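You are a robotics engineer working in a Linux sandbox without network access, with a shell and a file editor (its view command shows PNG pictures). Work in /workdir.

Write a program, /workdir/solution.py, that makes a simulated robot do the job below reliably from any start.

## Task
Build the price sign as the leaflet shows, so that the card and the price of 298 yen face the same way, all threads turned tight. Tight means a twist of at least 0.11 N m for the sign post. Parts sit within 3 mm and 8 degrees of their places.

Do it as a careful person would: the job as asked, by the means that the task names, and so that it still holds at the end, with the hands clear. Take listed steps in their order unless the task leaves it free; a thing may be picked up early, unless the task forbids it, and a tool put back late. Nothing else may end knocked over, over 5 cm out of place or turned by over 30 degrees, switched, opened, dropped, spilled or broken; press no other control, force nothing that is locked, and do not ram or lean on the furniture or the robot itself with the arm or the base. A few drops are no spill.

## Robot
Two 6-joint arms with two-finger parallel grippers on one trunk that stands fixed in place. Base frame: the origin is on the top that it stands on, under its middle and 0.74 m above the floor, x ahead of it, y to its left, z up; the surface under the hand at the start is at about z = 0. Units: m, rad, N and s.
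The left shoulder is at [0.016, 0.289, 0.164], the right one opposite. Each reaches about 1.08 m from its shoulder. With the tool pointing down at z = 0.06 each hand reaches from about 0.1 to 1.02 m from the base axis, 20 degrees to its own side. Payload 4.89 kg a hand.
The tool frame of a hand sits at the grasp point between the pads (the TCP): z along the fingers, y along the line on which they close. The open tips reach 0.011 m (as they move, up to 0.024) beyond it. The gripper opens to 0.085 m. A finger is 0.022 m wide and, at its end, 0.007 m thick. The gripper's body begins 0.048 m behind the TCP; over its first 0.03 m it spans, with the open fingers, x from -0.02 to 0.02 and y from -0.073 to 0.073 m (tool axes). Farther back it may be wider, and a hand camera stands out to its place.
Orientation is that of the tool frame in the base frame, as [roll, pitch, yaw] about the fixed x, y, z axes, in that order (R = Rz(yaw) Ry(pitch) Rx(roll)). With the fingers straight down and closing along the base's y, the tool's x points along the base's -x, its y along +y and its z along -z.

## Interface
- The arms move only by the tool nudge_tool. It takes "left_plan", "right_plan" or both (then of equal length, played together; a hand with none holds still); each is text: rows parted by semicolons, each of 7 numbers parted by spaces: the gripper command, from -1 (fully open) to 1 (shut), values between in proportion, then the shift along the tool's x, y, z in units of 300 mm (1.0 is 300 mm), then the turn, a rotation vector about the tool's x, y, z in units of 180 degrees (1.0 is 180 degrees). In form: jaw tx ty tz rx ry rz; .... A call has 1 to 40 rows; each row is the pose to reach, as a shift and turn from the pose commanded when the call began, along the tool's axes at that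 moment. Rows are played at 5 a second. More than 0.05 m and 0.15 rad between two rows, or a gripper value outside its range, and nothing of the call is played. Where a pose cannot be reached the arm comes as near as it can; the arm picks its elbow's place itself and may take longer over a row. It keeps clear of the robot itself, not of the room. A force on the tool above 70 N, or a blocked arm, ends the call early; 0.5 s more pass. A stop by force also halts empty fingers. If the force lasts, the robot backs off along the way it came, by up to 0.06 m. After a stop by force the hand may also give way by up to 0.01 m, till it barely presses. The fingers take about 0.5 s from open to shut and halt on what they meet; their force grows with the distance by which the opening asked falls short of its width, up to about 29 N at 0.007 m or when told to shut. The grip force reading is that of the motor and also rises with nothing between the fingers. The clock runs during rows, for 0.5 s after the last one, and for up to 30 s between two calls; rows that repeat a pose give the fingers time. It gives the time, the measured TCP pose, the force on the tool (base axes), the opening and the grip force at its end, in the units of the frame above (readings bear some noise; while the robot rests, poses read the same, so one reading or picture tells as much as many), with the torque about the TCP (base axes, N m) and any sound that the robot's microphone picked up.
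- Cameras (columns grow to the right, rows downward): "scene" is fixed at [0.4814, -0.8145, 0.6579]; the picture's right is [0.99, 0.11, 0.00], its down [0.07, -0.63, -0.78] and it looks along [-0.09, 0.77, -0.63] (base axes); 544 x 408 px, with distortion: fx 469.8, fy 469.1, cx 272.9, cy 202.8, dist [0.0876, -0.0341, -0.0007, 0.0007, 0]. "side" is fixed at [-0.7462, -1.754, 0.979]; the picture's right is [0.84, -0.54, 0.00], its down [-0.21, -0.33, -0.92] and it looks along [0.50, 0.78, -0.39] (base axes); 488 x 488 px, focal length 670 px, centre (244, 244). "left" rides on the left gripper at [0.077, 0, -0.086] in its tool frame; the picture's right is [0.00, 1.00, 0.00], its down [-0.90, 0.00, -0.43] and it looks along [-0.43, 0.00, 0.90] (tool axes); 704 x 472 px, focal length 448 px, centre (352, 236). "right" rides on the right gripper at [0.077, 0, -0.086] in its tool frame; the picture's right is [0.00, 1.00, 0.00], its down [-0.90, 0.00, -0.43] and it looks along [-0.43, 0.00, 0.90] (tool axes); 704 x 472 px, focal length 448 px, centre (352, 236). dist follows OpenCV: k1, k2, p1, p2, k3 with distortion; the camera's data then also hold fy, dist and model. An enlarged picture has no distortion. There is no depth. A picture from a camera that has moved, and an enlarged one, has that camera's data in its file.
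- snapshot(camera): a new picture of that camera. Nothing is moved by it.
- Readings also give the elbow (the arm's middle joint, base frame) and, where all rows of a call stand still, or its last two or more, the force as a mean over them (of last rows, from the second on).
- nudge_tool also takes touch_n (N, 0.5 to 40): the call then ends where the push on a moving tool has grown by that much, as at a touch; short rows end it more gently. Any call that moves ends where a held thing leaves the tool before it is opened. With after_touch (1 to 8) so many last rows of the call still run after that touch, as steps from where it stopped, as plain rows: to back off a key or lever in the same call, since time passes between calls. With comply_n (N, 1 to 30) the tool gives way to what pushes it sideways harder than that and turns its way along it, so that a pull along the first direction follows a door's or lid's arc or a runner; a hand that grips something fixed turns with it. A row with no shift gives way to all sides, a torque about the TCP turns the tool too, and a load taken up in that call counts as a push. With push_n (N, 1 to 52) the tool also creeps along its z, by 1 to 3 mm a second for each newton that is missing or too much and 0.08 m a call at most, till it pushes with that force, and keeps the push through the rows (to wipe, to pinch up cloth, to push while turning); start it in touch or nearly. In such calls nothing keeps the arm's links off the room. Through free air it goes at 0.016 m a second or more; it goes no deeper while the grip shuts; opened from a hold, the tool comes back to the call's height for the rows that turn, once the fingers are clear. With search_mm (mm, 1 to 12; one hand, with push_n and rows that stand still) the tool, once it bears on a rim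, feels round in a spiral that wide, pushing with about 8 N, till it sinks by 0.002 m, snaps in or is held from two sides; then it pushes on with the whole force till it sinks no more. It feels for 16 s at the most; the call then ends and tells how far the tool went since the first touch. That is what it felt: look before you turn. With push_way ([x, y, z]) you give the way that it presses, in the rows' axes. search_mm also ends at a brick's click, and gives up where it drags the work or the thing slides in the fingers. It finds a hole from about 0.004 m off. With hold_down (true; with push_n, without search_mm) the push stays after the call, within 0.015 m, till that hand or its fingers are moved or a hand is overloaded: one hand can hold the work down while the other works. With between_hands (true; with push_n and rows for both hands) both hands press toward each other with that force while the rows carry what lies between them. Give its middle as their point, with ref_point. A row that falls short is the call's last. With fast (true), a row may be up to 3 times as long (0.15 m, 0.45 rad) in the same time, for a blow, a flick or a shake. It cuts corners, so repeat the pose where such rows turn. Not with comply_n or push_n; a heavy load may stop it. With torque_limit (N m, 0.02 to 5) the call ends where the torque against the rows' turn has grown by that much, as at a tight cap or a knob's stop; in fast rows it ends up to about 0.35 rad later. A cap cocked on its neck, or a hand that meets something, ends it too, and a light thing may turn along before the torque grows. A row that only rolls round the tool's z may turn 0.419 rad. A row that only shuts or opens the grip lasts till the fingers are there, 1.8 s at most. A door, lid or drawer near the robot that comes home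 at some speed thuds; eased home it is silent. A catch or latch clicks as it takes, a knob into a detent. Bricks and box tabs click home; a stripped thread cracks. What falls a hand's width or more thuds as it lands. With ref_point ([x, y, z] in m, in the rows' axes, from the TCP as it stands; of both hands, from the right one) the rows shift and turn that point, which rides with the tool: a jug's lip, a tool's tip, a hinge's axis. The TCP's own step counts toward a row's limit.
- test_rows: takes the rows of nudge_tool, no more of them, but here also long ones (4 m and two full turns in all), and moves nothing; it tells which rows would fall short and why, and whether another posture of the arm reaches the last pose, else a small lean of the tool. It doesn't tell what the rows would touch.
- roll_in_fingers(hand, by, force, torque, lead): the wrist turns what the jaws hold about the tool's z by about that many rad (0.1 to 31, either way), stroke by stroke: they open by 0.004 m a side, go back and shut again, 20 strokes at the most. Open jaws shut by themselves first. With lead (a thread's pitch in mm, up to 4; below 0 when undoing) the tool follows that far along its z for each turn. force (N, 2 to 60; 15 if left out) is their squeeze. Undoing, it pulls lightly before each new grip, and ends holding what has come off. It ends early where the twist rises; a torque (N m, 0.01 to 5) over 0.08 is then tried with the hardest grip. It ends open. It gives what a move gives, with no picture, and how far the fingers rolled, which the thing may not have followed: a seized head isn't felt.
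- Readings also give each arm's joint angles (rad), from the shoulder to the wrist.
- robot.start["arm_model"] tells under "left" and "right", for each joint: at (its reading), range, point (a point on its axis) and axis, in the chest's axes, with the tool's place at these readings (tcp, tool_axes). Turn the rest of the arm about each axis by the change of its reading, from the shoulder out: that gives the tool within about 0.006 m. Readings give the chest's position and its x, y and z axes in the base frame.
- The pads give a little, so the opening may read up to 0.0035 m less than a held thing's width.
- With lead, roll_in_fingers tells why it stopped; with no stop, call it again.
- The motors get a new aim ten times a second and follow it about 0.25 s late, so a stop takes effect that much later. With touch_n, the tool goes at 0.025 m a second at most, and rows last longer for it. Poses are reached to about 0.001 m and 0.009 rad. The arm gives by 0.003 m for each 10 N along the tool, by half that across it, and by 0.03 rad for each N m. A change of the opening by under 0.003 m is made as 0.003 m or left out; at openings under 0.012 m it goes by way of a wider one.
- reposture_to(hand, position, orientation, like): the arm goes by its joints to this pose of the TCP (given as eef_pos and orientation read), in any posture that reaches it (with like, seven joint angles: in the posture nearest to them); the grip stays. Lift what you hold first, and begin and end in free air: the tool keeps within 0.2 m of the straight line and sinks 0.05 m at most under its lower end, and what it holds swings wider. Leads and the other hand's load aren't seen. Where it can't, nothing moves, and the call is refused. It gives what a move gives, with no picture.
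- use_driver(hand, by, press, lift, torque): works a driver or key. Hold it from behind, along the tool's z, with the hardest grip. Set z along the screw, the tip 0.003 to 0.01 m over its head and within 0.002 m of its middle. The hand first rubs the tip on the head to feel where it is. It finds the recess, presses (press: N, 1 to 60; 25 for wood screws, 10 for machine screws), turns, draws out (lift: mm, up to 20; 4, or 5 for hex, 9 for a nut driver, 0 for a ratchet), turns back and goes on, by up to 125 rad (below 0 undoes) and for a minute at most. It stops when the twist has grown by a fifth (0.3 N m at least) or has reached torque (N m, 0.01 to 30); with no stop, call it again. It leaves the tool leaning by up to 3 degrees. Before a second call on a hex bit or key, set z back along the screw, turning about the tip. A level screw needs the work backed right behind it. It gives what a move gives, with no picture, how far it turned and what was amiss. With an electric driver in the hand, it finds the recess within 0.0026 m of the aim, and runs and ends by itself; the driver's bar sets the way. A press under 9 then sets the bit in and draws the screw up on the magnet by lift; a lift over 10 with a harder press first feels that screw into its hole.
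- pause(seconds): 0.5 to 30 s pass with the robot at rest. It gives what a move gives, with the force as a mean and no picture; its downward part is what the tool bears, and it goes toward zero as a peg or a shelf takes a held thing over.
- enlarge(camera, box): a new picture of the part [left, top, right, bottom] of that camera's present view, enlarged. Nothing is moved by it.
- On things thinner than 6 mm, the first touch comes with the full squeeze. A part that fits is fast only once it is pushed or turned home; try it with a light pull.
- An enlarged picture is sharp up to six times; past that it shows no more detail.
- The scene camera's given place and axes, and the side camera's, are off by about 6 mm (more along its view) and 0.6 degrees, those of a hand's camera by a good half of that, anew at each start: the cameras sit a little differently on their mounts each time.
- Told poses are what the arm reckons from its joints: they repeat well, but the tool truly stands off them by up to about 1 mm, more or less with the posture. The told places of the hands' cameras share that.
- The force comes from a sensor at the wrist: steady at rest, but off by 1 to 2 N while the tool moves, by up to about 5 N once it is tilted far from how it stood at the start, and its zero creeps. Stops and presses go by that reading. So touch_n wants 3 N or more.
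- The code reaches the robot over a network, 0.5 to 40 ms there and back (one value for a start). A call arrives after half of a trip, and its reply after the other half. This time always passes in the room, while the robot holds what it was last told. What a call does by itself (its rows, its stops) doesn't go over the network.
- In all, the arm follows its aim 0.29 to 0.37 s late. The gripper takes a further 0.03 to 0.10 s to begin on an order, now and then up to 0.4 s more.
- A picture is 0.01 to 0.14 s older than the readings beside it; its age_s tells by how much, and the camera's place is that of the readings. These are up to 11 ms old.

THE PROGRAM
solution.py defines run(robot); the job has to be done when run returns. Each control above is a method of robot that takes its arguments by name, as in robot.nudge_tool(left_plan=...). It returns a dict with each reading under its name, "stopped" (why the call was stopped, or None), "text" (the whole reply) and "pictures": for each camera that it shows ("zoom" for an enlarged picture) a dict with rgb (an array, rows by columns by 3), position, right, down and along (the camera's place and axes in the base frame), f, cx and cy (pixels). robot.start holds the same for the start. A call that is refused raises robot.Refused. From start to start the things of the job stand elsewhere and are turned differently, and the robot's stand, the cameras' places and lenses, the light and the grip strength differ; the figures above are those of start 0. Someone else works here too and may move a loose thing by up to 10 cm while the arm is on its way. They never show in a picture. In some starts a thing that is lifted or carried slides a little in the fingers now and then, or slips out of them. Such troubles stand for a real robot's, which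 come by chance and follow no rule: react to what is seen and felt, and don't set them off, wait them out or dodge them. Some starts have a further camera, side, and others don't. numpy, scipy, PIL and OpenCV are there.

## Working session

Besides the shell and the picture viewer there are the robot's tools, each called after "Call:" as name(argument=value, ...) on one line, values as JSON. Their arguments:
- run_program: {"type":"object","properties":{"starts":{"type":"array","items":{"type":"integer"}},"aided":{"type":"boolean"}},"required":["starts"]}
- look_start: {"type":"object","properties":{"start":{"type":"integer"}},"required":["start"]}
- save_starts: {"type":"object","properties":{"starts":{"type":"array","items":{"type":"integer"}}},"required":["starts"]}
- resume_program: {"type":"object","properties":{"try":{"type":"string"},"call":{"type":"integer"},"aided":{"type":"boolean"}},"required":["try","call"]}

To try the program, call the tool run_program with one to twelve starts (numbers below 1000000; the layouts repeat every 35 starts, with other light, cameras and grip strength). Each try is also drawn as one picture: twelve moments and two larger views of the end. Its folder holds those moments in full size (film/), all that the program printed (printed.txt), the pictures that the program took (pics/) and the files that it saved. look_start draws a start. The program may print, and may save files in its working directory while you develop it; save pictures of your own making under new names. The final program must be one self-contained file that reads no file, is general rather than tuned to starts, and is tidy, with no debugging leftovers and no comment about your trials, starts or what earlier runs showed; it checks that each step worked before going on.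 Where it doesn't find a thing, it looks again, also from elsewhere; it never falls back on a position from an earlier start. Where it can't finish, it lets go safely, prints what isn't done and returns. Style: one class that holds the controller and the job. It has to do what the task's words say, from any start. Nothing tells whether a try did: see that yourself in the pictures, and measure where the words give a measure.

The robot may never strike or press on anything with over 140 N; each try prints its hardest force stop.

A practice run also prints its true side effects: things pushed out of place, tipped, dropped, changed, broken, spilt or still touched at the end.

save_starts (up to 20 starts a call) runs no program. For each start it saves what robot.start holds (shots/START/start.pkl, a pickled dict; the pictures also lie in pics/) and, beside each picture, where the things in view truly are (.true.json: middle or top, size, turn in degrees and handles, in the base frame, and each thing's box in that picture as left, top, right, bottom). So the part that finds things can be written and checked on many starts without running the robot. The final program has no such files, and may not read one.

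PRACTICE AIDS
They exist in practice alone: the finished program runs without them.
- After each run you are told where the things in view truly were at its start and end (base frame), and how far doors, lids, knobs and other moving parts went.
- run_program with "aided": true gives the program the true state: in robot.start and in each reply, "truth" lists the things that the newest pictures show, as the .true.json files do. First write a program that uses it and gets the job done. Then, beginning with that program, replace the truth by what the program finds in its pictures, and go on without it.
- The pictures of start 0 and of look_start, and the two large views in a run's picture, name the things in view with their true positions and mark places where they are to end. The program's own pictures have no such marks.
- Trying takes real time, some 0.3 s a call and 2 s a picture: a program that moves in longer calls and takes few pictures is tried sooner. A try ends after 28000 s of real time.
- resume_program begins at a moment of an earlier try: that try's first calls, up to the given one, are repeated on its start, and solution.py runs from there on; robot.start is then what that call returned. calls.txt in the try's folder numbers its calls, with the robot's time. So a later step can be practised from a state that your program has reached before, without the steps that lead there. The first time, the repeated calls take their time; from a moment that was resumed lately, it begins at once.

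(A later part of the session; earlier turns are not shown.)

```bash
cd /workdir/dev; cat p1_head.py p1_parts.py p1_looks.py p2_init.py p2_arm.py
```

```text
"""Builds the price sign of the leaflet with two arms and their hand cameras.

Poses are 4 x 4 matrices. A part's frame has its origin in the middle of its underside, z up, x along its
length (the way its print is read) and its printed face toward -y. The sign's frame is that of its foot.
"""
from contextlib import contextmanager, suppress
from itertools import chain, islice, product

import cv2
import numpy as np
from scipy.ndimage import gaussian_filter1d, map_coordinates
from scipy.optimize import linear_sum_assignment
from scipy.spatial.transform import Rotation

HANDS = ("left", "right")
OTHER = {"left": "right", "right": "left"}
MIRROR = {"left": np.array([1.0, -1.0, 1.0]), "right": np.ones(3)}
UP = np.array([0.0, 0.0, 1.0])
DOWN = np.diag([-1.0, 1.0, -1.0, 1.0])
FULL_OPENING = 0.0852
FINGER_BEADS = 14

# The right arm; the left one is its mirror image.
ARM_BASE = np.array([0.06, -0.42, 0.164])
UPPER_ARM, FOREARM, WRIST_LINK, WRIST_OFFSET, HAND_LENGTH = 0.425, 0.392, 0.1, 0.134, 0.242


class Record:
    """A plain bundle of named values."""

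    def __init__(self, **values):
        vars(self).update(values)


class Trouble(Exception):
    """A step did not work out."""


def shift(x=0.0, y=0.0, z=0.0):
    pose = np.eye(4)
    pose[:3, 3] = x, y, z
    return pose


def turn(x=0.0, y=0.0, z=0.0):
    pose = np.eye(4)
    pose[:3, :3] = Rotation.from_rotvec([x, y, z]).as_matrix()
    return pose


def flat(x, y, z=0.0, yaw=0.0):
    return shift(x, y, z) @ turn(z=yaw)


def moved(pose, points):
    return np.asarray(points) @ pose[:3, :3].T + pose[:3, 3]


def inverse(pose):
    return np.linalg.inv(pose)


def rotation_vector(pose):
    return Rotation.from_matrix(pose[:3, :3]).as_rotvec()


def heading(pose):
    return np.arctan2(pose[1, 0], pose[0, 0])


def wrapped(angle, period=2 * np.pi):
    return (angle + period / 2) % period - period / 2


def apart(a, b):
    """Level distance between the origins of two poses."""
    return np.hypot(*(a[:2, 3] - b[:2, 3]))


def stands(pose):
    return pose[2, 2] > 0.95


def unit(v):
    return v / np.maximum(np.linalg.norm(v, axis=-1, keepdims=True), 1e-12)


def beads(a, b, radius, count):
    """Spheres (x, y, z, radius) on the line from a to b."""
    centres = np.linspace(a, b, count)
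    return np.c_[centres, np.full(count, radius)]


def box(length, width, bottom, top, x=0.0, y=0.0):
    """A solid: its middle, its half sizes and whether it is round."""
    return x, y, (bottom + top) / 2, length / 2, width / 2, (top - bottom) / 2, 0


def drum(diameter, bottom, top, x=0.0):
    return x, 0, (bottom + top) / 2, diameter / 2, diameter / 2, (top - bottom) / 2, 1


CAMERA_TILT = 0.4447
CAMERA = shift(0.077, 0, -0.086) @ turn(y=-CAMERA_TILT) @ turn(z=np.pi / 2)
FOCAL_LENGTH, PICTURE_SIZE = 448.0, np.array([704, 472])
TRUNK = np.vstack([beads([0, 0, 0.01], [0, 0, 0.04], 0.047, 2), beads([-0.1, 0, 0.09], [0.04, 0, 0.09], 0.035, 5),
                   beads([0.02, 0, 0.1], [-0.22, 0, 0.8], 0.028, 22)])

STUDS = (-0.105, 0.105)
RAIL = [box(0.21, 0.017, 0, 0.022), *(drum(0.025, 0, 0.022, x) for x in STUDS)]
SHAPES = {kind: np.array(solids) for kind, solids in {
    "foot": [box(0.26, 0.09, 0, 0.01), *(drum(0.008, 0.01, 0.021, x) for x in STUDS)],
    "post": [drum(0.022, 0, 0.04), drum(0.01, 0.04, 0.151)],
    "black rail": RAIL,
    "red rail": RAIL,
    "tile": [box(0.036, 0.005, 0, 0.056)],
    "tube": [drum(0.022, 0, 0.052)],
    "cap": [drum(0.022, 0, 0.026)],
    "card": [box(0.17, 0.004, 0, 0.09)],
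    "flag": [box(0.04, 0.018, 0, 0.016), box(0.058, 0.004, 0.016, 0.065)],
    "peg block": [box(0.15, 0.06, 0, 0.012)],
    "tile rack": [box(0.26, 0.044, 0, 0.02)],
    "card rack": [box(0.2, 0.06, 0, 0.02)],
    "leaflet": [box(0.42, 0.19 - y, 0, 0.023 + y * 1.45, y=0.095 + y / 2) for y in np.arange(12) * 0.0152],
}.items()}

ROUND = np.arange(12) * np.pi / 6
ROUND_KINDS = ("post", "tube", "cap")
RAILS = ("black rail", "red rail")
LEANING = ("tile", "card")
# The turns about the upright after which a part looks the same.
TURNS = {**dict.fromkeys(ROUND_KINDS, ROUND), **dict.fromkeys((*RAILS, "flag"), (0, np.pi)), **dict.fromkeys(LEANING, (0,))}


def pinch(height, width, opening, places=(0,), frame=np.eye(4), mounts=True):
    """A way to hold a part: a frame in it whose y the fingers close along, the places along its x (the best first),
    the part's width there, the opening to come with, and whether the part can be mounted like that."""
    return Record(frame=shift(z=height) @ frame, width=width, opening=opening, places=places, mounts=mounts)


ENDWISE, EDGEWISE = turn(x=np.pi / 2), turn(z=np.pi / 2)
# A part that stands is taken by its first pinch.
PINCHES = {
    "post": [pinch(0.119, 0.01, 0.032), pinch(0.026, 0.022, 0.042, mounts=False),
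             *(pinch(height, 0.01, 0.022, mounts=False) for height in (0.058, 0.082))],
    **dict.fromkeys(RAILS, [pinch(0.016, 0.017, 0.036, (0, -0.04, 0.04, -0.07, 0.07))]),
    "tile": [pinch(0.037, 0.005, 0.022), pinch(0.019, 0.005, 0.022, mounts=False), pinch(0.028, 0.056, 0.068, frame=ENDWISE, mounts=False),
             *(pinch(height, 0.036, 0.046, frame=EDGEWISE, mounts=False) for height in (0.043, 0.028, 0.013))],
    "tube": [pinch(0.033, 0.022, 0.042), pinch(0.026, 0.052, 0.068, frame=ENDWISE, mounts=False)],
    "cap": [pinch(0.0155, 0.022, 0.042), pinch(0.013, 0.026, 0.042, frame=ENDWISE, mounts=False)],
    "card": [pinch(0.062, 0.004, 0.026)],
    "flag": [pinch(0.037, 0.004, 0.026, (0, -0.012, 0.012)), pinch(0.0416, 0.058, 0.072, frame=EDGEWISE, mounts=False)],
}
SLOTS = (-0.063, -0.021, 0.021, 0.063)
RACK_SLOTS = (-0.1, -0.05, 0, 0.05, 0.1)
PEGS = (-0.04, 0.04)
# The leaflet's steps: the part, its seat along and above the foot, and how far it slides in.
STEPS = [*(("post", x, 0.01, 0.011) for x in STUDS),
         ("black rail", 0, 0.05, 0.111),
         *((f"tile {mark}", x, 0.056, 0.016) for mark, x in zip(("2", "9", "8", "yen"), SLOTS)),
         *(("tube", x, 0.072, 0.089) for x in STUDS),
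         ("red rail", 0, 0.124, 0.037),
         *(("cap", x, 0.146, 0.015) for x in STUDS),
         ("card", 0, 0.13, 0.016),
         ("flag", 0, 0.208, 0.012)]
# How far over its seat a part may bear and count as put in; a post first meets its thread.
BEARING = {"post": (0.0018, 0.007), **dict.fromkeys(RAILS, (-0.005, 0.01))}
# Twists on a post: with a margin over what counts as tight, and at the firm end of its thread.
TIGHT, FIRM = 0.135, 0.24
PINCH_DEPTH = 0.012
TILTS = np.radians([0, 12, -12, 24, -24, 36, -36, 45, -45, 54, -54, 63, -63])
ALL_TILTS = np.radians(np.arange(-180, 180, 9))
PARKS = (-0.9, -1.5, -2.2)
LEVELS = (0.15, 0.2, 0.25, 0.3, 0.35, 0.42)


# What the cameras see of each thing: convex pieces, each with the tint that sets it off and whether it belongs to
# the thing's outline or is a mark on its surface.
def block(length, width, bottom, top, x=0.0):
    return np.unique(list(product((x - length / 2, x + length / 2), (-width / 2, width / 2), (bottom, top))), axis=0)


def rounded(length, width, height, radius):
    """A block with all its edges rounded."""
    insets = radius * (1 - np.cos(np.radians([0, 45, 90])))
    return np.vstack([block(length - 2 * a, width - 2 * a, b, height - b) for a, b in zip(insets, insets[::-1])])


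def rings(*sizes, x=0.0):
    """Points on level circles, each given by its diameter and height."""
    angles = np.arange(28) * np.pi / 14
    return np.vstack([np.c_[x + diameter / 2 * np.cos(angles), diameter / 2 * np.sin(angles), np.full(28, z)] for diameter, z in sizes])


def sheet(left, right, front, back):
    """A patch on the leaflet's slope."""
    return np.array([(x, y, 0.002 + 1.428 * y) for x in (left, right) for y in (front, back)])


def body(tint, *pieces):
    return [(tint, True, piece) for piece in pieces]


def marks(tint, *pieces):
    return [(tint, False, piece) for piece in pieces]


RAIL_BODY = [block(0.21, 0.017, 0, 0.022), *(rings((0.025, 0), (0.025, 0.022), x=x) for x in STUDS)]
STAR = [np.array([(0.03 * np.cos(angle), y, 0.0416 + 0.024 * np.sin(angle)) for angle in ROUND[first::3] + np.pi / 12
                  for y in (-0.002, 0.002)]) for first in range(3)]
LOOKS = {
    "foot": body("dark", rounded(0.26, 0.09, 0.01, 0.003)) + marks("bright", *(rings((0.0062, 0.021), x=x) for x in STUDS)),
    "post": marks("bright", rings((0.022, 0.04)), rings((0.0066, 0.151))),
    "black rail": body("dark", *RAIL_BODY) + marks("dim", *(block(0.038, 0.0054, 0.022, 0.022, x) for x in SLOTS)),
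    "red rail": body("red", *RAIL_BODY) + marks("dim", block(0.172, 0.005, 0.022, 0.022)),
    "tile": body("yellow", block(0.036, 0.005, 0, 0.056)) + marks("any", block(0.036, 0.005, 0.056, 0.056)),
    "tube": marks("shiny", rings((0.022, 0.052))) + marks("dark", rings((0.0126, 0.052))) + body("any", rings((0.022, 0), (0.022, 0.052))),
    "cap": body("red", rings((0.022, 0), (0.022, 0.019), (0.017, 0.0235), (0.006, 0.026))),
    "card": marks("bright", block(0.17, 0.004, 0.09, 0.09)) + body("shiny", block(0.17, 0.004, 0, 0.09)),
    "flag": body("orange", block(0.04, 0.0184, 0, 0.016), *STAR),
    "peg block": body("wood", rounded(0.15, 0.06, 0.012, 0.0015)),
    "tile rack": body("wood", block(0.26, 0.044, 0, 0.02)) + marks("dim", *(block(0.038, 0.0056, 0.02, 0.02, x) for x in RACK_SLOTS)),
    "card rack": body("wood", block(0.2, 0.06, 0, 0.02)),
    "leaflet": marks("ink", sheet(0.059, 0.193, 0.012, 0.036)) + marks("bright", sheet(-0.21, 0.21, 0, 0.184)),
}
LOOKS_LYING = {**LOOKS, "tube": body("bright", rings((0.022, 0), (0.022, 0.052))),
               "post": body("bright", rings((0.022, 0), (0.022, 0.04)), rings((0.01, 0.04), (0.01, 0.151)))}
BODY = {kind: pieces[0][0] for kind, pieces in LOOKS.items() if pieces[0][1]}


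def looks(kind, pose):
    return (LOOKS if stands(pose) else LOOKS_LYING)[kind]


def resting(kind, *rotations):
    """The poses of a part that rests on the table, turned like this."""
    corners = np.vstack([piece for *_, piece in LOOKS[kind] + LOOKS_LYING[kind]])
    return [shift(z=-moved(rotation, corners)[:, 2].min()) @ rotation for rotation in rotations]


# How a part may come to rest when it falls over; it can be laid down in the first of these poses.
ON_ITS_BACK = turn(x=-np.pi / 2)
FALLEN = {"post": resting("post", turn(y=1.625)), "tube": resting("tube", turn(y=np.pi / 2)), "cap": resting("cap", turn(y=np.pi / 2)),
          "flag": resting("flag", turn(x=-0.14) @ ON_ITS_BACK, turn(y=1.33)),
          "tile": resting("tile", *(turn(*slope) @ ON_ITS_BACK for slope in ((0, 0), (0.55, 0), (0, 0.55), (1.1, 0), (0, 1.2), (0, np.pi / 2))))}
# A tile or the card that drops into a slot askew stands on a corner and bears on the slot's end.
COCKED = {kind: [shift(side * corner) @ turn(y=side * angle) @ shift(-side * half) for side in (1, -1) for corner, angle in ways]
          for kind, half, ways in (("tile", 0.018, [(0.0185 * np.cos(2 * angle), angle) for angle in np.radians([10, 21, 33, 45, 57, 68])]),
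                                   ("card", 0.085, [(x, np.arctan(0.014 / (x + 0.086))) for x in np.arange(0.002, 0.08, 0.011)]))}
LAID = {kind: [rests[0] @ turn(z=yaw) for yaw in (0, np.pi)] for kind, rests in FALLEN.items()}
FAINT = 0.03
# The least and the most redness, yellowness and brightness (the table's is 1) of each tint.
COLOURS = {"red": ((0.27, -0.1, 0.2), (1, 0.13, 1.1)), "orange": ((0.22, 0.14, 0.2), (1, 0.6, 1.1)),
           "yellow": ((-0.05, 0.26, 0.4), (0.15, 1, 2)), "wood": ((0.045, 0.075, 0.55), (0.16, 0.25, 1.5)),
           "dark": ((-0.06, -0.08, 0), (0.05, 0.04, 0.62)), "ink": ((-0.06, -0.08, 0), (1, 0.08, 0.62)),
           **dict.fromkeys(("bright", "shiny"), ((-0.05, -0.1, 1.16), (0.07, 0.08, 9)))}
# What stands on the table and how many of it, in the order in which it is looked for.
STOCK = {"foot": 1, "tile rack": 1, "card rack": 1, "peg block": 1, "red rail": 1, "black rail": 1, "leaflet": 1,
         "post": 2, "flag": 1, "cap": 2, "tube": 2}
TABLE = (-0.2, -0.7), (0.72, 0.68)
FAR_SIDE = (0.25, -0.7), TABLE[1]
CELL = 0.002
# Where the right hand's camera first looks down from (x, y, yaw), and the parts of its picture that show the fingers.
SURVEY = (0.24, -0.02, 0.4), (0.42, -0.05, 0), (0.4, -0.4, 0), (0.27, -0.34, 0)
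FINGER_WINDOWS = (0, 295, 264, 472), (440, 295, 704, 472)
SURE = 0.55
# Points on the printed part of a face, in rows from the top.
PRINTS = {kind: np.stack(np.meshgrid(np.linspace(-half, half, 25), -front, np.linspace(top, bottom, 33), indexing="ij"), -1)[:, 0].swapaxes(0, 1)
          for kind, (half, front, top, bottom) in {"tile": (0.016, 0.0026, 0.054, 0.017), "card": (0.08, 0.0035, 0.085, 0.025)}.items()}
MARKS = "2", "5", "8", "9", "yen"
GLYPHS = np.array([[[sign == "#" for sign in glyph] for glyph in row.split()] for row in """\
    ...#####...  .#########.  ...#####...  ...#####...  ...........
    .#########.  .#########.  .#########.  ..########.  ...........
    .##########  .####......  ##########.  .##########  ...........
    #####..####  .###.......  ####...####  .####..####  ...........
    #####..####  .########..  ####..#####  #####..####  ###########
    .#....#####  .#########.  .#########.  #####..####  ##..###..##
    ......####.  .####.#####  .########..  .##########  ##...#...##
    .....####..  .......####  ##########.  .##########  ##...#...##
    ....#####..  .......####  ####...####  ...########  ###########
    ..#####....  ####...####  ####..#####  .......####  ###########
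    ..####.....  #####..####  ####..#####  .####..####  ##.......##
    .##########  ###########  ##########.  .####.#####  ##.......##
    ###########  .#########.  .#########.  .#########.  ##......###
    ###########  ..#######..  ..#######..  ..#######..  ##.....####""".splitlines()], float).swapaxes(0, 1)

# A finger as boxes (length, distance from the pad's face, width, back and front end behind the tip) ...
FINGER = [(0.0235, -0.0004, 0.008, 0.04, -0.0008), (0.022, 0.002, 0.02, 0.08, 0.01), (0.042, 0.002, 0.07, 0.1, 0.039)]
# ... and the edges that the camera sees of it when it is fully open (mm).
FINGER_EDGES = [("dark", (10.16, 43.8, 9.05), (10.16, 48.1, 9.05)),
                ("dark", (-6, 42.6, 11.25), (6, 42.6, 11.25)),
                ("dark", (-10.97, 42.633, -22.75), (-10.97, 42.606, 5.25)),
                ("dark", (10.97, 49.175, 6.25), (10.97, 49.18, 0.25)),
                ("bright", (10.97, 49.184, -3.75), (10.97, 49.204, -23.75)),
                ("bright", (10.97, 48.64, -26.14), (10.97, 45.14, -26.14))]


class SignBuilder:
    def __init__(self, robot):
        self.robot, self.reading = robot, robot.start
        self.mishaps = Trouble, robot.Refused
        self.aim = {hand: self.tool(hand) for hand in HANDS}
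        self.jaw = dict.fromkeys(HANDS, -1.0)
        self.held = dict.fromkeys(HANDS)
        self.busy = "right"
        self.things, self.sign, self.misses = [], None, []
        self.headroom = 0.29
        self.mounts = dict.fromkeys(HANDS, CAMERA)
        self.greys = dict.fromkeys(HANDS, np.full(3, 140.0))

    # ------------------------------------------------------------------ the robot's body

    @staticmethod
    def arm_shape(hand, tool):
        """The arm with its tool at this pose: spheres for its links and the wrist's roll; None if out of reach."""
        mirror = MIRROR[hand]
        along, across = tool[:3, 2] * mirror, tool[:3, 0] * mirror
        wrist = tool[:3, 3] * mirror - HAND_LENGTH * along
        span = np.hypot(*(wrist - ARM_BASE)[:2])
        if span < WRIST_OFFSET + 0.03:
            return None
        pan = np.arctan2(*(wrist - ARM_BASE)[1::-1]) - np.arcsin(WRIST_OFFSET / span)
        out, side = np.array([np.cos(pan), np.sin(pan), 0]), np.array([-np.sin(pan), np.cos(pan), 0])
        link = unit(np.cross(along, side))
        knuckle = wrist - WRIST_LINK * link
        u, v = (knuckle - ARM_BASE) @ out, (knuckle - ARM_BASE)[2]
        cosine = (u * u + v * v - UPPER_ARM ** 2 - FOREARM ** 2) / (2 * UPPER_ARM * FOREARM)
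        if not -0.95 < cosine < 0.97 or abs(along @ side) > 0.9:
            return None
        bend = np.arccos(cosine)
        lift = np.arctan2(u, v) - np.arctan2(FOREARM * np.sin(bend), UPPER_ARM + FOREARM * cosine)
        if lift < -1.55 or abs(pan) > 2.8:
            return None
        elbow = ARM_BASE + UPPER_ARM * (np.sin(lift) * out + np.cos(lift) * UP)
        near = np.vstack([beads(ARM_BASE * [1, 1, 0.1], ARM_BASE * [1, 1, 0.2], 0.08, 1),
                          beads(ARM_BASE * [1, 1, 0.45], ARM_BASE * [1, 1, 1.12], 0.06, 4),
                          beads(ARM_BASE + 0.04 * side, ARM_BASE + 0.158 * side, 0.06, 5),
                          beads(ARM_BASE + 0.138 * side, elbow + 0.138 * side, 0.052, 12)])
        middle = np.vstack([beads(elbow + 0.02 * side, elbow + 0.147 * side, 0.056, 4),
                            beads(elbow + 0.007 * side, knuckle - 0.127 * side, 0.04, 11)])
        far = np.vstack([beads(knuckle - 0.147 * side, knuckle, 0.042, 5),
                         beads(knuckle - 0.02 * link, wrist, 0.042, 4),
                         beads(wrist - 0.02 * along, wrist + 0.1 * along, 0.042, 4)])
        for spheres in (near, middle, far):
            spheres[:, :3] *= mirror
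        roll = np.arctan2(np.cross(-link, across) @ along, -link @ across)
        return Record(near=near, middle=middle, far=far, roll=roll, pan=pan)

    @staticmethod
    def tip_reach(opening):
        """How far the finger tips stand out beyond the TCP; they swing on links."""
        sine = 0.635 - (FULL_OPENING - opening) / 2 / 0.05715
        return 0.011 + 0.05715 * (np.sqrt(1 - sine ** 2) - 0.7725)

    def hand_shape(self, tool, opening):
        """Spheres for the fingers, the gripper's body and the camera."""
        half, tip = opening / 2, self.tip_reach(opening)
        pads = [(x, half + 0.0035, tip - depth, 0.005) for x in (-0.006, 0, 0.006) for depth in (0.005, 0.014)]
        pads += [(0, half + 0.006, tip - 0.026, 0.011)]
        links = [(0, half + 0.012, tip - 0.046, 0.015), (0, half * 0.75 + 0.025, tip - 0.062, 0.016),
                 (0, half * 0.3 + 0.04, -0.08, 0.02)]
        spheres = np.array([(x, side * y, z, r) for x, y, z, r in pads + links for side in (-1, 1)]
                           + [(0, 0, -0.068, 0.022), (0, 0, -0.095, 0.03), (0, 0, -0.13, 0.04),
                              (0.082, 0, -0.1, 0.019), (0.055, 0, -0.113, 0.014), (-0.043, 0, -0.103, 0.024)])
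        spheres[:, :3] = moved(tool, spheres[:, :3])
        return spheres

    @staticmethod
    def gap_between(a, b):
        distances = np.linalg.norm(a[:, None, :3] - b[None, :, :3], axis=2)
        return (distances - a[:, None, 3] - b[None, :, 3]).min()

    def body_gap(self, hand, tool, opening, other_tool=None):
        """The room to spare between this arm and itself, the trunk and the other arm."""
        arm = self.arm_shape(hand, tool)
        if arm is None or abs(arm.roll) > 2.95:
            return -1.0
        gripper = self.hand_shape(tool, opening)
        moving = np.vstack([arm.near[9:], arm.middle, arm.far, gripper])
        gaps = [self.gap_between(np.vstack([arm.far, gripper]), arm.near) - 0.033,
                self.gap_between(gripper[-3:], arm.middle) - 0.01,
                self.gap_between(moving, TRUNK) - 0.01]
        other_tool = self.aim[OTHER[hand]] if other_tool is None else other_tool
        other = self.arm_shape(OTHER[hand], other_tool)
        if other is not None:
            spheres = [other.near, other.middle, other.far, self.hand_shape(other_tool, FULL_OPENING)]
            gaps.append(self.gap_between(moving, np.vstack(spheres)) - 0.05)
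        return min(gaps)

    # ------------------------------------------------------------------ moving

    def tool(self, hand):
        """The measured pose of the tool."""
        pose = shift(*self.reading[hand + "_eef_pos"])
        pose[:3, :3] = Rotation.from_euler("xyz", self.reading[hand + "_orientation"]).as_matrix()
        return pose

    def opening(self, hand):
        return self.reading[hand + "_grip_width"]

    def force(self, hand):
        return np.array(self.reading[hand + "_ft_force"])

    def keep_reading(self, hand, reply):
        """Takes a reply over and keeps the commanded pose within one step of the controller from the measured one."""
        self.reading = reply
        tool, aim = self.tool(hand), self.aim[hand]
        slack = 0.0 if reply["stopped"] else 1.0
        offset = np.clip(aim[:3, 3] - tool[:3, 3], -0.0008 * slack, 0.0008 * slack)
        twist = np.clip(rotation_vector(inverse(tool) @ aim), -0.006 * slack, 0.006 * slack)
        self.aim[hand] = shift(*offset) @ tool @ turn(*twist)
        if self.held[hand]:
            self.held[hand].pose = tool @ self.held[hand].grip

    def play(self, hand, poses, **options):
        """Moves the tool through the poses, a row each, and tells why it stopped, if it did."""
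        for first in range(0, len(poses), 40):
            chunk, back = poses[first:first + 40], inverse(self.aim[hand])
            rows = [[self.jaw[hand], *(back @ pose)[:3, 3] / 0.3, *rotation_vector(back @ pose) / np.pi] for pose in chunk]
            plan = "; ".join(" ".join(f"{value:.6f}" for value in row) for row in rows)
            reply = self.robot.nudge_tool(**{hand + "_plan": plan}, **options)
            self.aim[hand] = chunk[-1]
            if first + 40 >= len(poses) or reply["stopped"]:
                self.keep_reading(hand, reply)
                return reply["stopped"]

    def set_opening(self, hand, opening):
        """Chooses the opening that the next rows ask for."""
        self.jaw[hand] = float(np.clip(1 - 2 * opening / FULL_OPENING, -1, 1))

    def move_fingers(self, hand, opening):
        self.set_opening(hand, opening)
        self.play(hand, [self.aim[hand]] * 2)

    @staticmethod
    def line(start, goal, step=0.045, spin=None, pivot=None):
        """Poses from start to goal: straight, or round the pivot; spin is the turn about the upright."""
        if spin is None:
            spin = rotation_vector(goal @ inverse(start))[2]
        rest = rotation_vector(inverse(start) @ turn(z=-spin) @ goal)
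        a, b = start[:3, 3], goal[:3, 3]
        length = np.linalg.norm(b - a)
        if pivot is not None:
            from_pivot, to_pivot = complex(*(a - pivot)[:2]), complex(*(b - pivot)[:2])
            sweep = np.log(to_pivot / from_pivot)
            length = np.hypot(abs(sweep) * max(abs(from_pivot), abs(to_pivot)), b[2] - a[2])
        count = int(np.ceil(max(length / step, (abs(spin) + np.linalg.norm(rest)) / 0.135, 1)))
        shares = np.arange(1, count + 1) / count
        if count > 1:
            shares = np.r_[0.4 / count, shares[:-1], 1 - 0.4 / count, 1]
        poses = []
        for share in shares:
            pose = turn(z=spin * share) @ start @ turn(*rest * share)
            pose[:3, 3] = a + (b - a) * share
            if pivot is not None:
                point = from_pivot * np.exp(sweep * share)
                pose[:2, 3] = pivot[:2] + [point.real, point.imag]
            poses.append(pose)
        return poses

    @staticmethod
    def at_height(pose, height):
        return shift(z=height - pose[2, 3]) @ pose

    def follow(self, hand, poses):
        """Moves through free air and settles at the last pose."""
        goal = poses[-1]
        for _ in range(3):
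            stopped = self.play(hand, poses + [goal])
            miss = np.linalg.norm((self.tool(hand) - goal)[:3, 3])
            if stopped or miss > 0.03:
                break
            if miss < 0.002:
                return
            poses = self.line(self.aim[hand], goal)
        raise Trouble(f"the {hand} arm did not get there ({stopped or 'out of reach'})")

    def go(self, hand, goal, step=0.045):
        self.follow(hand, self.line(self.aim[hand], goal, step))

    def draw_back(self, hand):
        """Backs the empty hand out along its fingers, or as much upward as it takes to keep clear."""
        start = self.aim[hand]
        goals = [shift(*0.06 * unit(share * UP - (1 - share) * start[:3, 2])) @ start for share in (0, 0.35, 0.7, 1)]
        goal = max(goals, key=lambda goal: min(*self.travel_gaps(hand, goal)[:2], 0))
        self.play(hand, self.line(start, goal, 0.02) + [goal])
```

```bash
cd /workdir/dev; cat p3_plan.py p4_see.py
```

```text
    # ------------------------------------------------------------------ keeping clear

    @staticmethod
    def corners(kind, spacing=0.03):
        """Points all over the boxes that hold a part."""
        points = []
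        for *middle, a, b, c, _ in SHAPES[kind]:
            spans = [np.linspace(-half, half, 2 + int(2 * half / spacing)) for half in (a, b, c)]
            points += [np.add(middle, point) for point in product(*spans)]
        return np.array(points)

    @staticmethod
    def distance_to(thing, points):
        """How far each point lies outside the thing."""
        solids = SHAPES[thing.kind]
        local = np.abs(((points - thing.pose[:3, 3]) @ thing.pose[:3, :3])[:, None] - solids[:, :3])
        out = local - solids[:, 3:6]
        to_drum = np.hypot(local[..., 0], local[..., 1]) - solids[:, 3]
        out[..., :2] = np.where(solids[:, 6:] > 0, np.stack([to_drum, np.full_like(to_drum, -1)], -1), out[..., :2])
        return (np.linalg.norm(np.maximum(out, 0), axis=2) + np.minimum(out.max(2), 0)).min(1)

    def room_gap(self, spheres, but=None):
        """The least distance from the spheres to the things on the table."""
        gap = 1.0
        for thing in self.things:
            reach = np.linalg.norm(spheres[:, :3] - thing.pose[:3, 3], axis=1).min()
            if thing is not but and reach < (0.45 if thing.kind == "leaflet" else 0.25):
                spare = 0.012 if thing.kind == "leaflet" else 0.0
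                gap = min(gap, (self.distance_to(thing, spheres[:, :3]) - spheres[:, 3]).min() - spare)
        return gap

    def work_gap(self, hand, tool, opening, other_tool, but):
        """The room to spare for a hand at work on a part; below 0, the pose will not do."""
        body = self.body_gap(hand, tool, opening, other_tool)
        if body < -0.03:
            return body
        spheres = np.vstack([self.hand_shape(tool, opening), self.arm_shape(hand, tool).far])
        height = spheres[:, 2] - spheres[:, 3]
        return min(body, self.room_gap(spheres, but) - 0.003, height.min() + 0.02, height[FINGER_BEADS:].min() - 0.008)

    def travel_gaps(self, hand, tool):
        """The room around the arm and its load: to the robot, to the things, and to the table."""
        part = self.held[hand]
        opening = part.pinch.width if part else max(self.opening(hand), (1 - self.jaw[hand]) / 2 * FULL_OPENING)
        body = self.body_gap(hand, tool, opening)
        if body <= -1:
            return np.full(3, -1.0)
        arm = self.arm_shape(hand, tool)
        spheres = np.vstack([self.hand_shape(tool, opening), arm.far, arm.middle])
        if part:
            load = np.pad(moved(tool @ part.grip, self.corners(part.kind)), ((0, 0), (0, 1)))
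            other = self.arm_shape(OTHER[hand], self.aim[OTHER[hand]])
            body = min(body, self.gap_between(load, np.vstack([TRUNK, arm.near, other.near])) - 0.015)
            spheres = np.vstack([spheres, load])
        return np.array([body, self.room_gap(spheres, part), (spheres[:, 2] - spheres[:, 3]).min()])

    def way_up(self, hand, pose, height, slack):
        """Key poses from this one to the height, first back or aside if the arm's own base or its reach calls for it."""
        floor = np.minimum(self.travel_gaps(hand, pose), (0, 0.015, 0)) - (slack, 0.003, 0.003)
        outward = unit((pose[:3, 3] - ARM_BASE * MIRROR[hand]) * [1, 1, 0])
        steps = [moved(turn(z=angle), outward * far) for far in (0.06, 0.14) for angle in (0, 0.7, -0.7, 1.4, -1.4, np.pi)]
        for step in [np.zeros(3), -0.06 * pose[:3, 2], *steps, *(step + 0.05 * UP for step in steps)]:
            aside = shift(*step) @ pose
            keys = [pose, aside, self.at_height(aside, max(height, aside[2, 3]))]
            if self.travel_gaps(hand, keys[2])[0] > -0.035 and all(
                    (self.travel_gaps(hand, between) >= floor).all() for between in self.through(keys, 0.02)):
                return keys
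        return None

    def through(self, keys, step):
        legs = [self.line(a, b, step) for a, b in zip(keys, keys[1:]) if not np.allclose(a, b, atol=1e-4)]
        return [pose for leg in legs for pose in leg]

    def route(self, hand, start, goal, slack):
        """Poses that rise, cross over clear of the robot and the things, and sink to the goal."""
        base, step = ARM_BASE * MIRROR[hand], 0.035 if self.held[hand] else 0.045
        spin = wrapped(heading(goal @ turn(z=np.pi / 2)) - heading(start @ turn(z=np.pi / 2)))
        for height in LEVELS:
            up, down = self.way_up(hand, start, height, slack), self.way_up(hand, goal, height, slack)
            if up is None or down is None:
                continue
            ends = np.minimum(self.travel_gaps(hand, up[-1]), self.travel_gaps(hand, down[-1]))
            floor = (max(min(ends[0], 0), -0.02) - slack, 0.05 - 2 * slack if self.held[hand] else 0.025, 0.11)
            for pivot, extra in product((None, base, base - [0.15, 0, 0]), (0, -np.sign(spin) * 2 * np.pi)):
                across = self.line(up[-1], down[-1], step, spin + extra, pivot)
                if all((self.travel_gaps(hand, pose) >= floor).all() for pose in across):
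                    return self.through(up, step) + across + self.through(down[::-1], step)
        return None

    def way_to(self, hand, goal):
        """Poses of a clear route, by way of a pose ahead of the arm if there is no direct one; None if there is none."""
        detours = [[]] + [[self.park_pose(hand, bearing)] for bearing in (0.9, 0.3, -0.4)]
        for slack in (0.003, 0.015):
            if all(any(self.way_up(hand, end, height, slack) for height in LEVELS) for end in (self.aim[hand], goal)):
                for stops in detours:
                    keys = [self.aim[hand], *stops, goal]
                    legs = [self.route(hand, a, b, slack) for a, b in zip(keys, keys[1:])]
                    if None not in legs:
                        return sum(legs, [])
        return None

    def travel(self, hand, goal):
        poses = self.way_to(hand, goal)
        if poses is None:
            raise Trouble(f"the {hand} arm finds no way there")
        self.follow(hand, poses)

    @contextmanager
    def supposing(self, *parts):
        """Lets a plan change what is known of the hands and these parts, and takes it all back."""
        aim, held, states = dict(self.aim), dict(self.held), [dict(vars(part)) for part in parts]
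        try:
            yield
        finally:
            self.aim, self.held = aim, held
            for part, state in zip(parts, states):
                vars(part).update(state)

    def suppose_parked(self, hand, bearing):
        """Goes on planning as if way had been made for the hand."""
        if self.body_gap(OTHER[hand], self.park_pose(OTHER[hand], bearing), FULL_OPENING) < 0.01:
            self.aim[hand] = self.park_pose(hand, 0.3)
        self.aim[OTHER[hand]] = self.park_pose(OTHER[hand], bearing)

    @staticmethod
    def park_pose(hand, bearing):
        place = (ARM_BASE * [1, 1, 0] + 0.42 * np.array([np.cos(bearing), np.sin(bearing), 1])) * MIRROR[hand]
        return flat(*place, bearing * MIRROR[hand][1]) @ DOWN

    def best_park(self, hand, poses):
        """The nearest bearing at which the other arm leaves this one room at these poses."""
        gaps = [min(self.body_gap(hand, pose, 0, self.park_pose(OTHER[hand], bearing)) for pose in poses) for bearing in PARKS]
        return next(bearing for bearing, gap in zip(PARKS, gaps) if gap > min(0.04, max(gaps) - 0.002))

    def park(self, hand, bearing=PARKS[0]):
        if not np.allclose(self.aim[hand], self.park_pose(hand, bearing), atol=0.02):
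            self.travel(hand, self.park_pose(hand, bearing))

    def make_way(self, hand, bearing):
        """Parks the other arm so that this one has room; this one draws back first if it is in the way of that."""
        if self.body_gap(OTHER[hand], self.park_pose(OTHER[hand], bearing), FULL_OPENING) < 0.01:
            self.travel(hand, self.park_pose(hand, 0.3))
        self.park(OTHER[hand], bearing)
        self.busy = hand

    # ------------------------------------------------------------------ choosing grips

    @staticmethod
    def stand_off(grasp):
        """The pose from which a part is looked at and approached."""
        return shift(z=0.03) @ grasp @ shift(z=-0.085)

    def grasp_gap(self, way, part, other_tool):
        gap = 1.0
        for pose in (way.tool, shift(z=0.03) @ way.tool, self.stand_off(way.tool)):
            gap = min(gap, self.work_gap(way.hand, pose, way.pinch.opening, other_tool, part))
            if gap < -0.03 or gap < 0 and self.room_gap(self.hand_shape(pose, way.pinch.opening), part) < 0:
                return -1.0
        return gap

    def placing(self, hand, part, hold, goal, turns, other_tool=None):
        """The turn of the goal that suits a part that is held like this best, and the room to spare with it."""
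        opening = min(hold.pinch.width + 0.014, hold.pinch.opening)

        def rating(angle):
            tool = goal @ turn(z=angle) @ inverse(hold.grip)
            if tool[2, 2] > -0.4:
                return -1.0, angle, -1.0
            gap = min(self.work_gap(hand, shift(z=rise) @ tool, opening, other_tool, part) for rise in (0, 0.04, 0.12))
            roll = abs(self.arm_shape(hand, tool).roll) if gap > -0.03 else np.pi
            return min(gap, 0.012) - 0.001 * roll, angle, gap
        return max(map(rating, turns))[1:]

    def finger_tips(self, tool, opening):
        return moved(tool, list(product((-0.011, 0.011), (-opening / 2, opening / 2), [self.tip_reach(opening)])))

    def within(self, part, tool, width):
        """The tool's pose in the part, drawn back till the finger tips pass neither its underside nor the side it lies on."""
        outline, up = self.corners(part.kind), part.pose[2, :3]
        side = np.argmax(np.abs(up))
        for axis, spare in ((UP, 0.002), (np.eye(3)[side] * np.sign(up[side]), 0.0005 if part.kind == "tile" else 0.002)):
            tool = shift(*axis * max((outline @ axis).min() + spare - (self.finger_tips(tool, width) @ axis).min(), 0)) @ tool
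        return tool

    def grasps(self, part):
        """The ways to take a part, the plainest first."""
        ways, is_standing = [], stands(part.pose)
        for rank, hold in enumerate(PINCHES[part.kind][:1 if is_standing else None]):
            yaws = ROUND if part.kind in ROUND_KINDS and is_standing else (0, np.pi)
            for place, yaw, tilt in product(hold.places, yaws, TILTS if is_standing else ALL_TILTS):
                in_part = hold.frame @ shift(place) @ turn(z=yaw) @ turn(y=tilt) @ DOWN @ shift(z=-PINCH_DEPTH)
                if (part.pose @ in_part)[2, 2] > -0.4 or abs((part.pose @ in_part)[2, 1]) > 0.6:
                    continue
                drawn_back = self.within(part, in_part, hold.width)
                tool, palm = part.pose @ drawn_back, self.hand_shape(part.pose @ drawn_back, hold.width)[-6:]
                bite = -self.distance_to(part, moved(tool, [(x, 0, self.tip_reach(hold.width) - 0.002) for x in (-0.009, 0, 0.009)]))
                misses = sum(np.allclose(tool, miss, atol=0.3) and apart(tool, miss) < 0.03 for miss in self.misses)
                if misses > 1 or (self.distance_to(part, palm[:, :3]) < palm[:, 3] - 0.002).any() or not is_standing and (
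                        bite.max() < -0.001 or self.finger_tips(tool, hold.opening)[:, 2].min() < -0.001 or part.kind == "post" and hold.mounts):
                    continue
                cost = np.arccos(-tool[2, 2].clip(-1, 1)) + 12 * abs(place) + 0.5 * misses
                if not is_standing:
                    can_stand, *can_lie = [(rest @ in_part)[2, 2] < -0.55 for rest in (np.eye(4), *LAID[part.kind])]
                    cost += 1.5 * (not can_stand) * (2 - any(can_lie)) + abs(tool[2, 1]) + 0.1 * rank
                for hand in HANDS:
                    if arm := self.arm_shape(hand, tool):
                        ways.append(Record(hand=hand, tool=tool, grip=inverse(drawn_back), pinch=hold, mounts=hold.mounts and place == 0,
                                           cost=cost + 0.04 * abs(arm.roll) + 0.1 * (hand != self.busy)))
        return sorted(ways, key=lambda way: way.cost)

    def rated_grasps(self, part, goal):
        """The ways to take a part that leave room for the hand, the best first; direct ones also mount it."""
        waiting = []
        for way in self.grasps(part):
            while waiting and waiting[0].rating <= way.cost:
                yield waiting.pop(0)
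            way.park = self.best_park(way.hand, [way.tool, self.stand_off(way.tool)])
            other_tool = self.park_pose(OTHER[way.hand], way.park)
            way.gap = self.grasp_gap(way, part, other_tool)
            if way.gap > -0.02:
                way.turn, room = self.placing(way.hand, part, way, goal, TURNS[part.kind], other_tool) if way.mounts else (0, -1)
                way.direct = room > 0
                way.rating = (way.cost + 0.7 * (not way.direct) + 0.08 * PARKS.index(way.park)
                              + 30 * max(0.008 - way.gap, 0) + 400 * np.clip(-way.gap, 0, 0.01))
                waiting = sorted(waiting + [way], key=lambda other: other.rating)
        yield from waiting

    def choose_grasp(self, part, target, stops, tries, least_gap):
        """The best way to take the part that the arm can follow through to the target, with so many stopovers at most."""
        goal = self.pose_of(target)
        for way in islice(self.rated_grasps(part, goal), tries):
            if way.gap < least_gap or not (stops or way.direct):
                continue
            with self.supposing(part):
                hand = way.hand
                self.suppose_parked(hand, way.park)
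                if self.way_to(hand, self.stand_off(way.tool)):
                    self.held[hand], self.aim[hand] = part, shift(z=0.03) @ way.tool
                    part.grip, part.pinch = way.grip, way.pinch
                    if (self.way_to(hand, self.lookout(hand, goal @ turn(z=way.turn), target.entry)) if way.direct
                            else stops == np.inf or self.stopover(hand, target, stops - 1)):
                        return way
        return None

    @staticmethod
    def pose_of(place):
        return place.holder.pose @ place.seat if place.holder else place.seat

    def the(self, kind):
        return next(thing for thing in self.things if thing.kind == kind)

    def empty_slots(self, part):
        """The places that hold a tile or the card upright and are not taken."""
        rack = self.the(f"{part.kind} rack")
        slots = [Record(holder=rack, seat=shift(x, 0, 0.006), entry=0.014) for x in (RACK_SLOTS if part.kind == "tile" else [0])]
        slots += [Record(holder=self.sign, seat=shift(x, 0, 0.056), entry=0.016) for x in SLOTS if part.kind == "tile"]
        return [Record(**{**vars(slot), "seat": slot.seat @ turn(z=yaw)}) for slot in slots for yaw in (0, np.pi)
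< truncated lines 258-306 >
...oject(self.view_from(hand, self.tool(hand), self.tool(OTHER[hand]), 0), points)
        half = PICTURE_SIZE / 2 * np.clip((np.ptp(pixels, axis=0) / PICTURE_SIZE).max() * 1.15 + 0.03, 0.2, 1)
        middle = np.clip((pixels.min(0) + pixels.max(0)) / 2, half, PICTURE_SIZE - half)
        return self.picture(hand, [*(middle - half), *(middle + half)])

    def view_from(self, hand, tool, other_tool, opening):
        """The camera's data for this pose of the tool, with the parts of the robot that may stand in its way."""
        tip = self.tip_reach(opening)
        fingers = np.array([box(length, width, tip - back, tip - front, y=side * (opening / 2 + inner + width / 2))
                            for length, inner, width, back, front in FINGER for side in (-1, 1)])
        own, other = self.arm_shape(hand, tool), self.arm_shape(OTHER[hand], other_tool)
        spheres = [TRUNK, self.hand_shape(other_tool, self.opening(OTHER[hand]))]
        spheres += ([own.near, own.middle] if own else []) + ([other.near, other.middle, other.far] if other else [])
        return Record(hand=hand, tool=tool, fingers=fingers, spheres=np.vstack(spheres), masks=None,
                      f=FOCAL_LENGTH, centre=PICTURE_SIZE / 2)

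    def camera(self, view):
        return view.tool @ self.mounts[view.hand]

    def project(self, view, points):
        """Columns and rows at which the points show."""
        local = moved(inverse(self.camera(view)), points)
        return local[..., :2] / np.maximum(local[..., 2:], 1e-3) * view.f + view.centre

    def colours(self, view, pixels):
        """Red, green and blue at these pixels, with the camera's colour cast taken out."""
        where = np.moveaxis(pixels[..., ::-1], -1, 0)
        planes = [map_coordinates(view.rgb[..., i], where, order=1, mode="nearest") for i in range(3)]
        return np.stack(planes, -1) / self.greys[view.hand]

    @staticmethod
    def tint(colours, name):
        """A measure that falls from a surface of this kind to what lies around it."""
        red, green, blue = np.moveaxis(colours, -1, 0)
        if name in ("red", "orange"):
            return (red - green) / (red + green + 0.15)
        if name in ("yellow", "wood"):
            return (green - blue) / (green + blue + 0.15)
        return np.sqrt((green + 2 * blue) / 3) if name == "bright" else -np.sqrt((2 * red + green) / 3)

    @staticmethod
    def entry(solids, origin, rays, shrink=0.0):
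        """After what share of each ray it first enters one of the solids; infinite if it never does."""
        start, half, rays = origin - solids[:, :3], solids[:, 3:6] - shrink, rays[:, None] + 1e-12
        first, last = (-half * np.sign(rays) - start) / rays, (half * np.sign(rays) - start) / rays
        square, inner = (rays[..., :2] ** 2).sum(2), (rays[..., :2] * start[:, :2]).sum(2)
        rest = inner ** 2 - square * ((start[:, :2] ** 2).sum(1) - half[:, 0] ** 2)
        root, is_drum = np.sign(rest) * np.sqrt(np.abs(rest)), solids[:, 6] > 0
        first[:, is_drum, :2] = ((-inner - root) / square)[:, is_drum, None]
        last[:, is_drum, :2] = ((-inner + root) / square)[:, is_drum, None]
        first, last = first.max(2), last.min(2)
        return np.where((first < last) & (last > 0), first, np.inf).min(1)

    def in_sight(self, view, points, things, merging=None):
        """Which points the picture shows; with merging, not those in front of a thing of that colour either."""
        eye, pixels = self.camera(view)[:3, 3], self.project(view, points)
        rays = points - eye
        seen = ((pixels > 4) & (pixels < PICTURE_SIZE - 5)).all(1)
        seen &= self.entry(view.fingers, self.mounts[view.hand][:3, 3], rays @ view.tool[:3, :3]) > 1
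        centres = view.spheres[:, :3] - eye
        shares = np.clip(rays @ centres.T / (rays ** 2).sum(1)[:, None], 0, 1)
        squares = (centres ** 2).sum(1) - shares * (2 * rays @ centres.T - shares * (rays ** 2).sum(1)[:, None])
        seen &= (squares > (view.spheres[:, 3] + 0.004) ** 2).all(1)
        for thing in things:
            share = self.entry(SHAPES[thing.kind], moved(inverse(thing.pose), eye), rays @ thing.pose[:3, :3], 0.0004)
            seen &= np.isinf(share) if merging and BODY.get(thing.kind) == merging else share > 1
        return seen

    # ------------------------------------------------------------------ fitting models to edges

    @staticmethod
    def outline(corners, pixels):
        """Points on the outline of a convex piece whose corners show at these pixels, and the outline's way at each."""
        order = cv2.convexHull(pixels.astype(np.float32), returnPoints=False)[:, 0]
        points, ways = [], []
        for a, b in zip(corners[order], corners[np.roll(order, -1)]):
            length = np.linalg.norm(b - a)
            count = 1 if length < 0.003 else int(np.clip(length / 0.003, 4, 40))
            points.append(a + np.outer((np.arange(count) + 0.7) / (count + 0.4), b - a))
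            ways.append(np.tile((b - a) / length, (count, 1)))
        return np.vstack(points), np.vstack(ways), pixels[order]

    def edges(self, view, kind, pose, things):
        """The edges of a thing that the picture should show, in the thing's frame, each group with its tint."""
        pieces, groups = looks(kind, pose), []
        outlines = [self.outline(corners, self.project(view, moved(pose, corners))) for *_, corners in pieces]
        hulls = [hull for (_, is_body, _), (*_, hull) in zip(pieces, outlines) if is_body]
        for (tint, is_body, _), (points, ways, own) in zip(pieces, outlines):
            places = moved(pose, points)
            if is_body:
                seen, pixels = self.in_sight(view, places, things, tint), self.project(view, places)[:, None]
                for hull in hulls:
                    inward = unit(np.roll(hull, -1, 0) - hull)[:, ::-1] * [-1, 1]
                    seen &= hull is own or ((pixels - hull) * inward).sum(2).min(1) < 0.1
            else:
                seen = self.in_sight(view, places, things + [Record(kind=kind, pose=pose)] * (kind != "leaflet"))
            groups.append((tint, points[seen], ways[seen]))
        return groups

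    def find_edges(self, view, pose, tint, points, ways, reach):
        """Across each edge, within reach: the pixel where the tint falls most, the edge's normal and that fall."""
        places = moved(pose, points)
        pixels = self.project(view, places)
        along = unit(self.project(view, moved(pose, points + 1e-4 * ways)) - pixels)
        normals = along[:, ::-1] * [1, -1]
        width = float(np.clip(reach * view.f / np.linalg.norm(places - self.camera(view)[:3, 3], axis=1).mean(), 1.5, 60))
        steps = np.arange(-int(width * 2) - 8, int(width * 2) + 9) / 2
        grid = pixels[:, None, None] + steps[:, None, None] * normals[:, None, None] + np.arange(-1, 2)[:, None] * along[:, None, None]
        colours = self.colours(view, grid).mean(2)
        either_way = tint in ("any", "shiny")
        profile = np.sqrt(colours) if either_way else self.tint(colours, tint)
        fall = -gaussian_filter1d(profile, 1.6, axis=1, order=1)[:, 7:-7] * 6
        fall = np.abs(fall).mean(2) if either_way else fall
        steps, rows = steps[7:-7], np.arange(len(points))
        peaks = (fall[:, 1:-1] >= fall[:, :-2]) & (fall[:, 1:-1] > fall[:, 2:])
        best = (np.minimum(fall[:, 1:-1], 0.25 + 0.2 * fall[:, 1:-1]) * peaks * (1 - 0.5 * (steps[1:-1] / width) ** 2)).argmax(1) + 1
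        before, at, after = fall[rows, best - 1], fall[rows, best], fall[rows, best + 1]
        offsets = steps[best] + np.clip(0.25 * (before - after) / np.minimum(before - 2 * at + after, -1e-9), -0.25, 0.25)
        return pixels + offsets[:, None] * normals, normals, np.maximum(at, 0) * peaks[rows, best - 1], width

    def fit(self, views, edges_in, pose, freedom, reach, frame=np.eye(4)):
        """Moves a model till its edges lie on those of the pictures.

        freedom: how far it may be off along and about the axes of a frame in it. Gives the pose, the share
        of the edges that were found there, that of the first piece's worst side, their number, and how uncertain each
        of the six values remains.
        """
        freedom, values, start = np.array(freedom, float), np.zeros(6), pose

        def posed(values):
            return start @ frame @ shift(*values[:3] * freedom[:3]) @ turn(*values[3:] * freedom[3:]) @ inverse(frame)
        for reach in np.geomspace(reach, 0.0008, 2 + int(np.log2(reach / 0.0008) * 1.3)).tolist() + [0.0008]:
            pose = posed(values)
            sets = [(view, points, *self.find_edges(view, pose, tint, points, ways, reach), piece, tint not in ("any", "dim"))
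                    for view in views for piece, (tint, points, ways) in enumerate(edges_in(view, pose)) if len(points)]
            if not sets:
                return Record(pose=start, share=0.0, worst=0.0, count=0, doubt=freedom)
            falls = np.concatenate([entry[4] for entry in sets])
            widths, pieces, telling = np.vstack([np.tile(entry[5:], (len(entry[4]), 1)) for entry in sets]).T

            def misses(values):
                return np.concatenate([((self.project(view, moved(posed(values), points)) - found) * normals).sum(1)
                                       for view, points, found, normals, *_ in sets])
            miss = misses(values)
            slopes = np.stack([(misses(values + 0.01 * axis) - miss) / 0.01 for axis in np.eye(6)], 1)
            change = np.zeros(6)
            for scale in (1, 0.6, 0.4, 0.25, 0.25):
                spread = np.maximum(scale * widths, 0.5)
                weights = np.clip(falls / FAINT - 0.5, 0, 1) / (1 + ((miss + slopes @ change) / spread) ** 2) ** 2 / spread
                stiffness = slopes.T @ (slopes * weights[:, None]) + np.eye(6)
                change = -np.linalg.solve(stiffness, slopes.T @ (weights * miss) + values)
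            values, miss = values + change, miss + slopes @ change
        found = (falls > FAINT) & (np.abs(miss) < np.maximum(widths, 1.3))
        facing = np.concatenate([np.arctan2(*entry[3].T) for entry in sets])
        sides = (pieces * 4 + np.round(facing * 2 / np.pi) % 4).astype(int)
        sizes = np.bincount(sides)[sides]
        weights = telling * np.minimum(sizes, 6) / sizes
        worst = min((found[sides == side].mean() for side in range(4) if (sides == side).sum() > 9), default=1.0)
        return Record(pose=posed(values), share=weights @ found / max(weights.sum(), 1), worst=worst, count=telling.sum(),
                      doubt=np.sqrt(np.diag(np.linalg.inv(stiffness))) * freedom)

    def standing_near(self, pose, but):
        return [thing for thing in self.things if thing is not but and apart(thing.pose, pose) < 0.4]

    def locate(self, views, kind, pose, freedom, reach, but=None, frame=np.eye(4)):
        """Fits a thing of this kind to the pictures, from about this pose."""
        near = self.standing_near(pose, but)
        return self.fit(views, lambda view, at: self.edges(view, kind, at, near), pose, freedom, reach, frame)

    def locate_on_table(self, views, kind, pose, play, reach, but=None, loose=0.0):
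        """Fits a thing that may have slid or turned on what it rests on; a loose one may also lean otherwise."""
        spin = 0 if kind in ROUND_KINDS and stands(pose) else play * (10 if stands(pose) else 20)
        middle = inverse(pose) @ shift(*moved(pose, self.corners(kind).mean(0)))
        freedom = play, play, loose, loose * 40, loose * 40, spin
        fits = [self.locate(views, kind, pose, freedom, reach, but, middle)]
        if kind in ("post", "tube") and not stands(pose) and fits[0].share > 0.2:
            # The gleams along a lying metal part are easily taken for its edges.
            fits += [self.locate(views, kind, shift(*aside * pose[:3, 1]) @ fits[0].pose, freedom, 0.003, but, middle)
                     for aside in (-0.006, -0.003, 0.003, 0.006)]
        return max(fits, key=lambda fit: fit.share)

    def locate_seated(self, views, part, pose):
        """Fits a part that sits on a holder at about this pose; one that leans in its slot is given upright, with its lean."""
        if part.kind not in (*LEANING, "flag"):
            return self.locate(views, part.kind, pose, (0.001, 0.001, 0.0015, 0.02, 0.015, 0.01), 0.004, part)
        slot = shift(z=-0.078 * (part.kind == "flag"))
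        fit = max((self.locate(views, part.kind, pose @ slot @ turn(x=lean) @ inverse(slot), (0.002, 0.0007, 0, 0.02, 0, 0.02), 0.004, part, slot)
                   for lean in (0, 0.025, -0.025, 0.055, -0.055)), key=lambda fit: fit.share)
        fit.lean = rotation_vector(inverse(pose) @ fit.pose)[0]
        fit.pose = fit.pose @ slot @ turn(x=-fit.lean) @ inverse(slot)
        return fit

    def calibrate(self, hand, views):
        """Finds how the camera sits on the hand from its pictures of the fully open fingers."""
        greys = [view.rgb[(view.rgb.min(2) > 70) & (np.ptp(view.rgb, axis=2) < 0.25 * view.rgb.max(2))] for view in views]
        self.greys[hand] = np.median(np.vstack(greys), axis=0)
        groups, shares = [], np.linspace(0, 1, 12)[:, None]
        for tint, *ends in FINGER_EDGES:
            for side, (a, b) in ((1, ends), (-1, ends[::-1])):
                a, b = np.multiply([a, b], [1e-3, side * 1e-3, 1e-3])
                groups.append((tint, a + shares * (b - a), np.tile(unit(b - a), (12, 1))))

        def edges_in(view, pose):
            shown = [np.abs(2 * self.project(view, moved(pose, points)) - PICTURE_SIZE) < PICTURE_SIZE - 12 for _, points, _ in groups]
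            return [(tint, points[ok], ways[ok]) for (tint, points, ways), ok in zip(groups, np.all(shown, 2))]
        views = [Record(**{**vars(view), "tool": np.eye(4)}) for view in views]
        result = self.fit(views, edges_in, np.eye(4), [0.004] * 3 + [0.008] * 3, 0.008)
        if result.share > 0.6:
            self.mounts[hand] = inverse(result.pose) @ self.mounts[hand]
        return result.share > 0.6

    def locate_with_load(self, views, holder, freedom, reach):
        """Fits a thing together with the parts that sit firmly on it."""
        members = [(holder, np.eye(4))] + [(part, part.seat) for part in self.things if part.holder is holder]

        def edges_in(view, pose):
            things = [Record(kind=part.kind, pose=pose @ seat) for part, seat in members]
            others = [thing for thing in self.standing_near(pose, holder) if thing.holder is not holder]
            return [(tint, moved(seat, points), ways @ seat[:3, :3].T) for thing, (_, seat) in zip(things, members)
                    if thing.kind not in (*LEANING, "flag")
                    for tint, points, ways in self.edges(view, thing.kind, thing.pose, others + [t for t in things if t is not thing])]
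        return self.fit(views, edges_in, holder.pose, freedom, reach)
```

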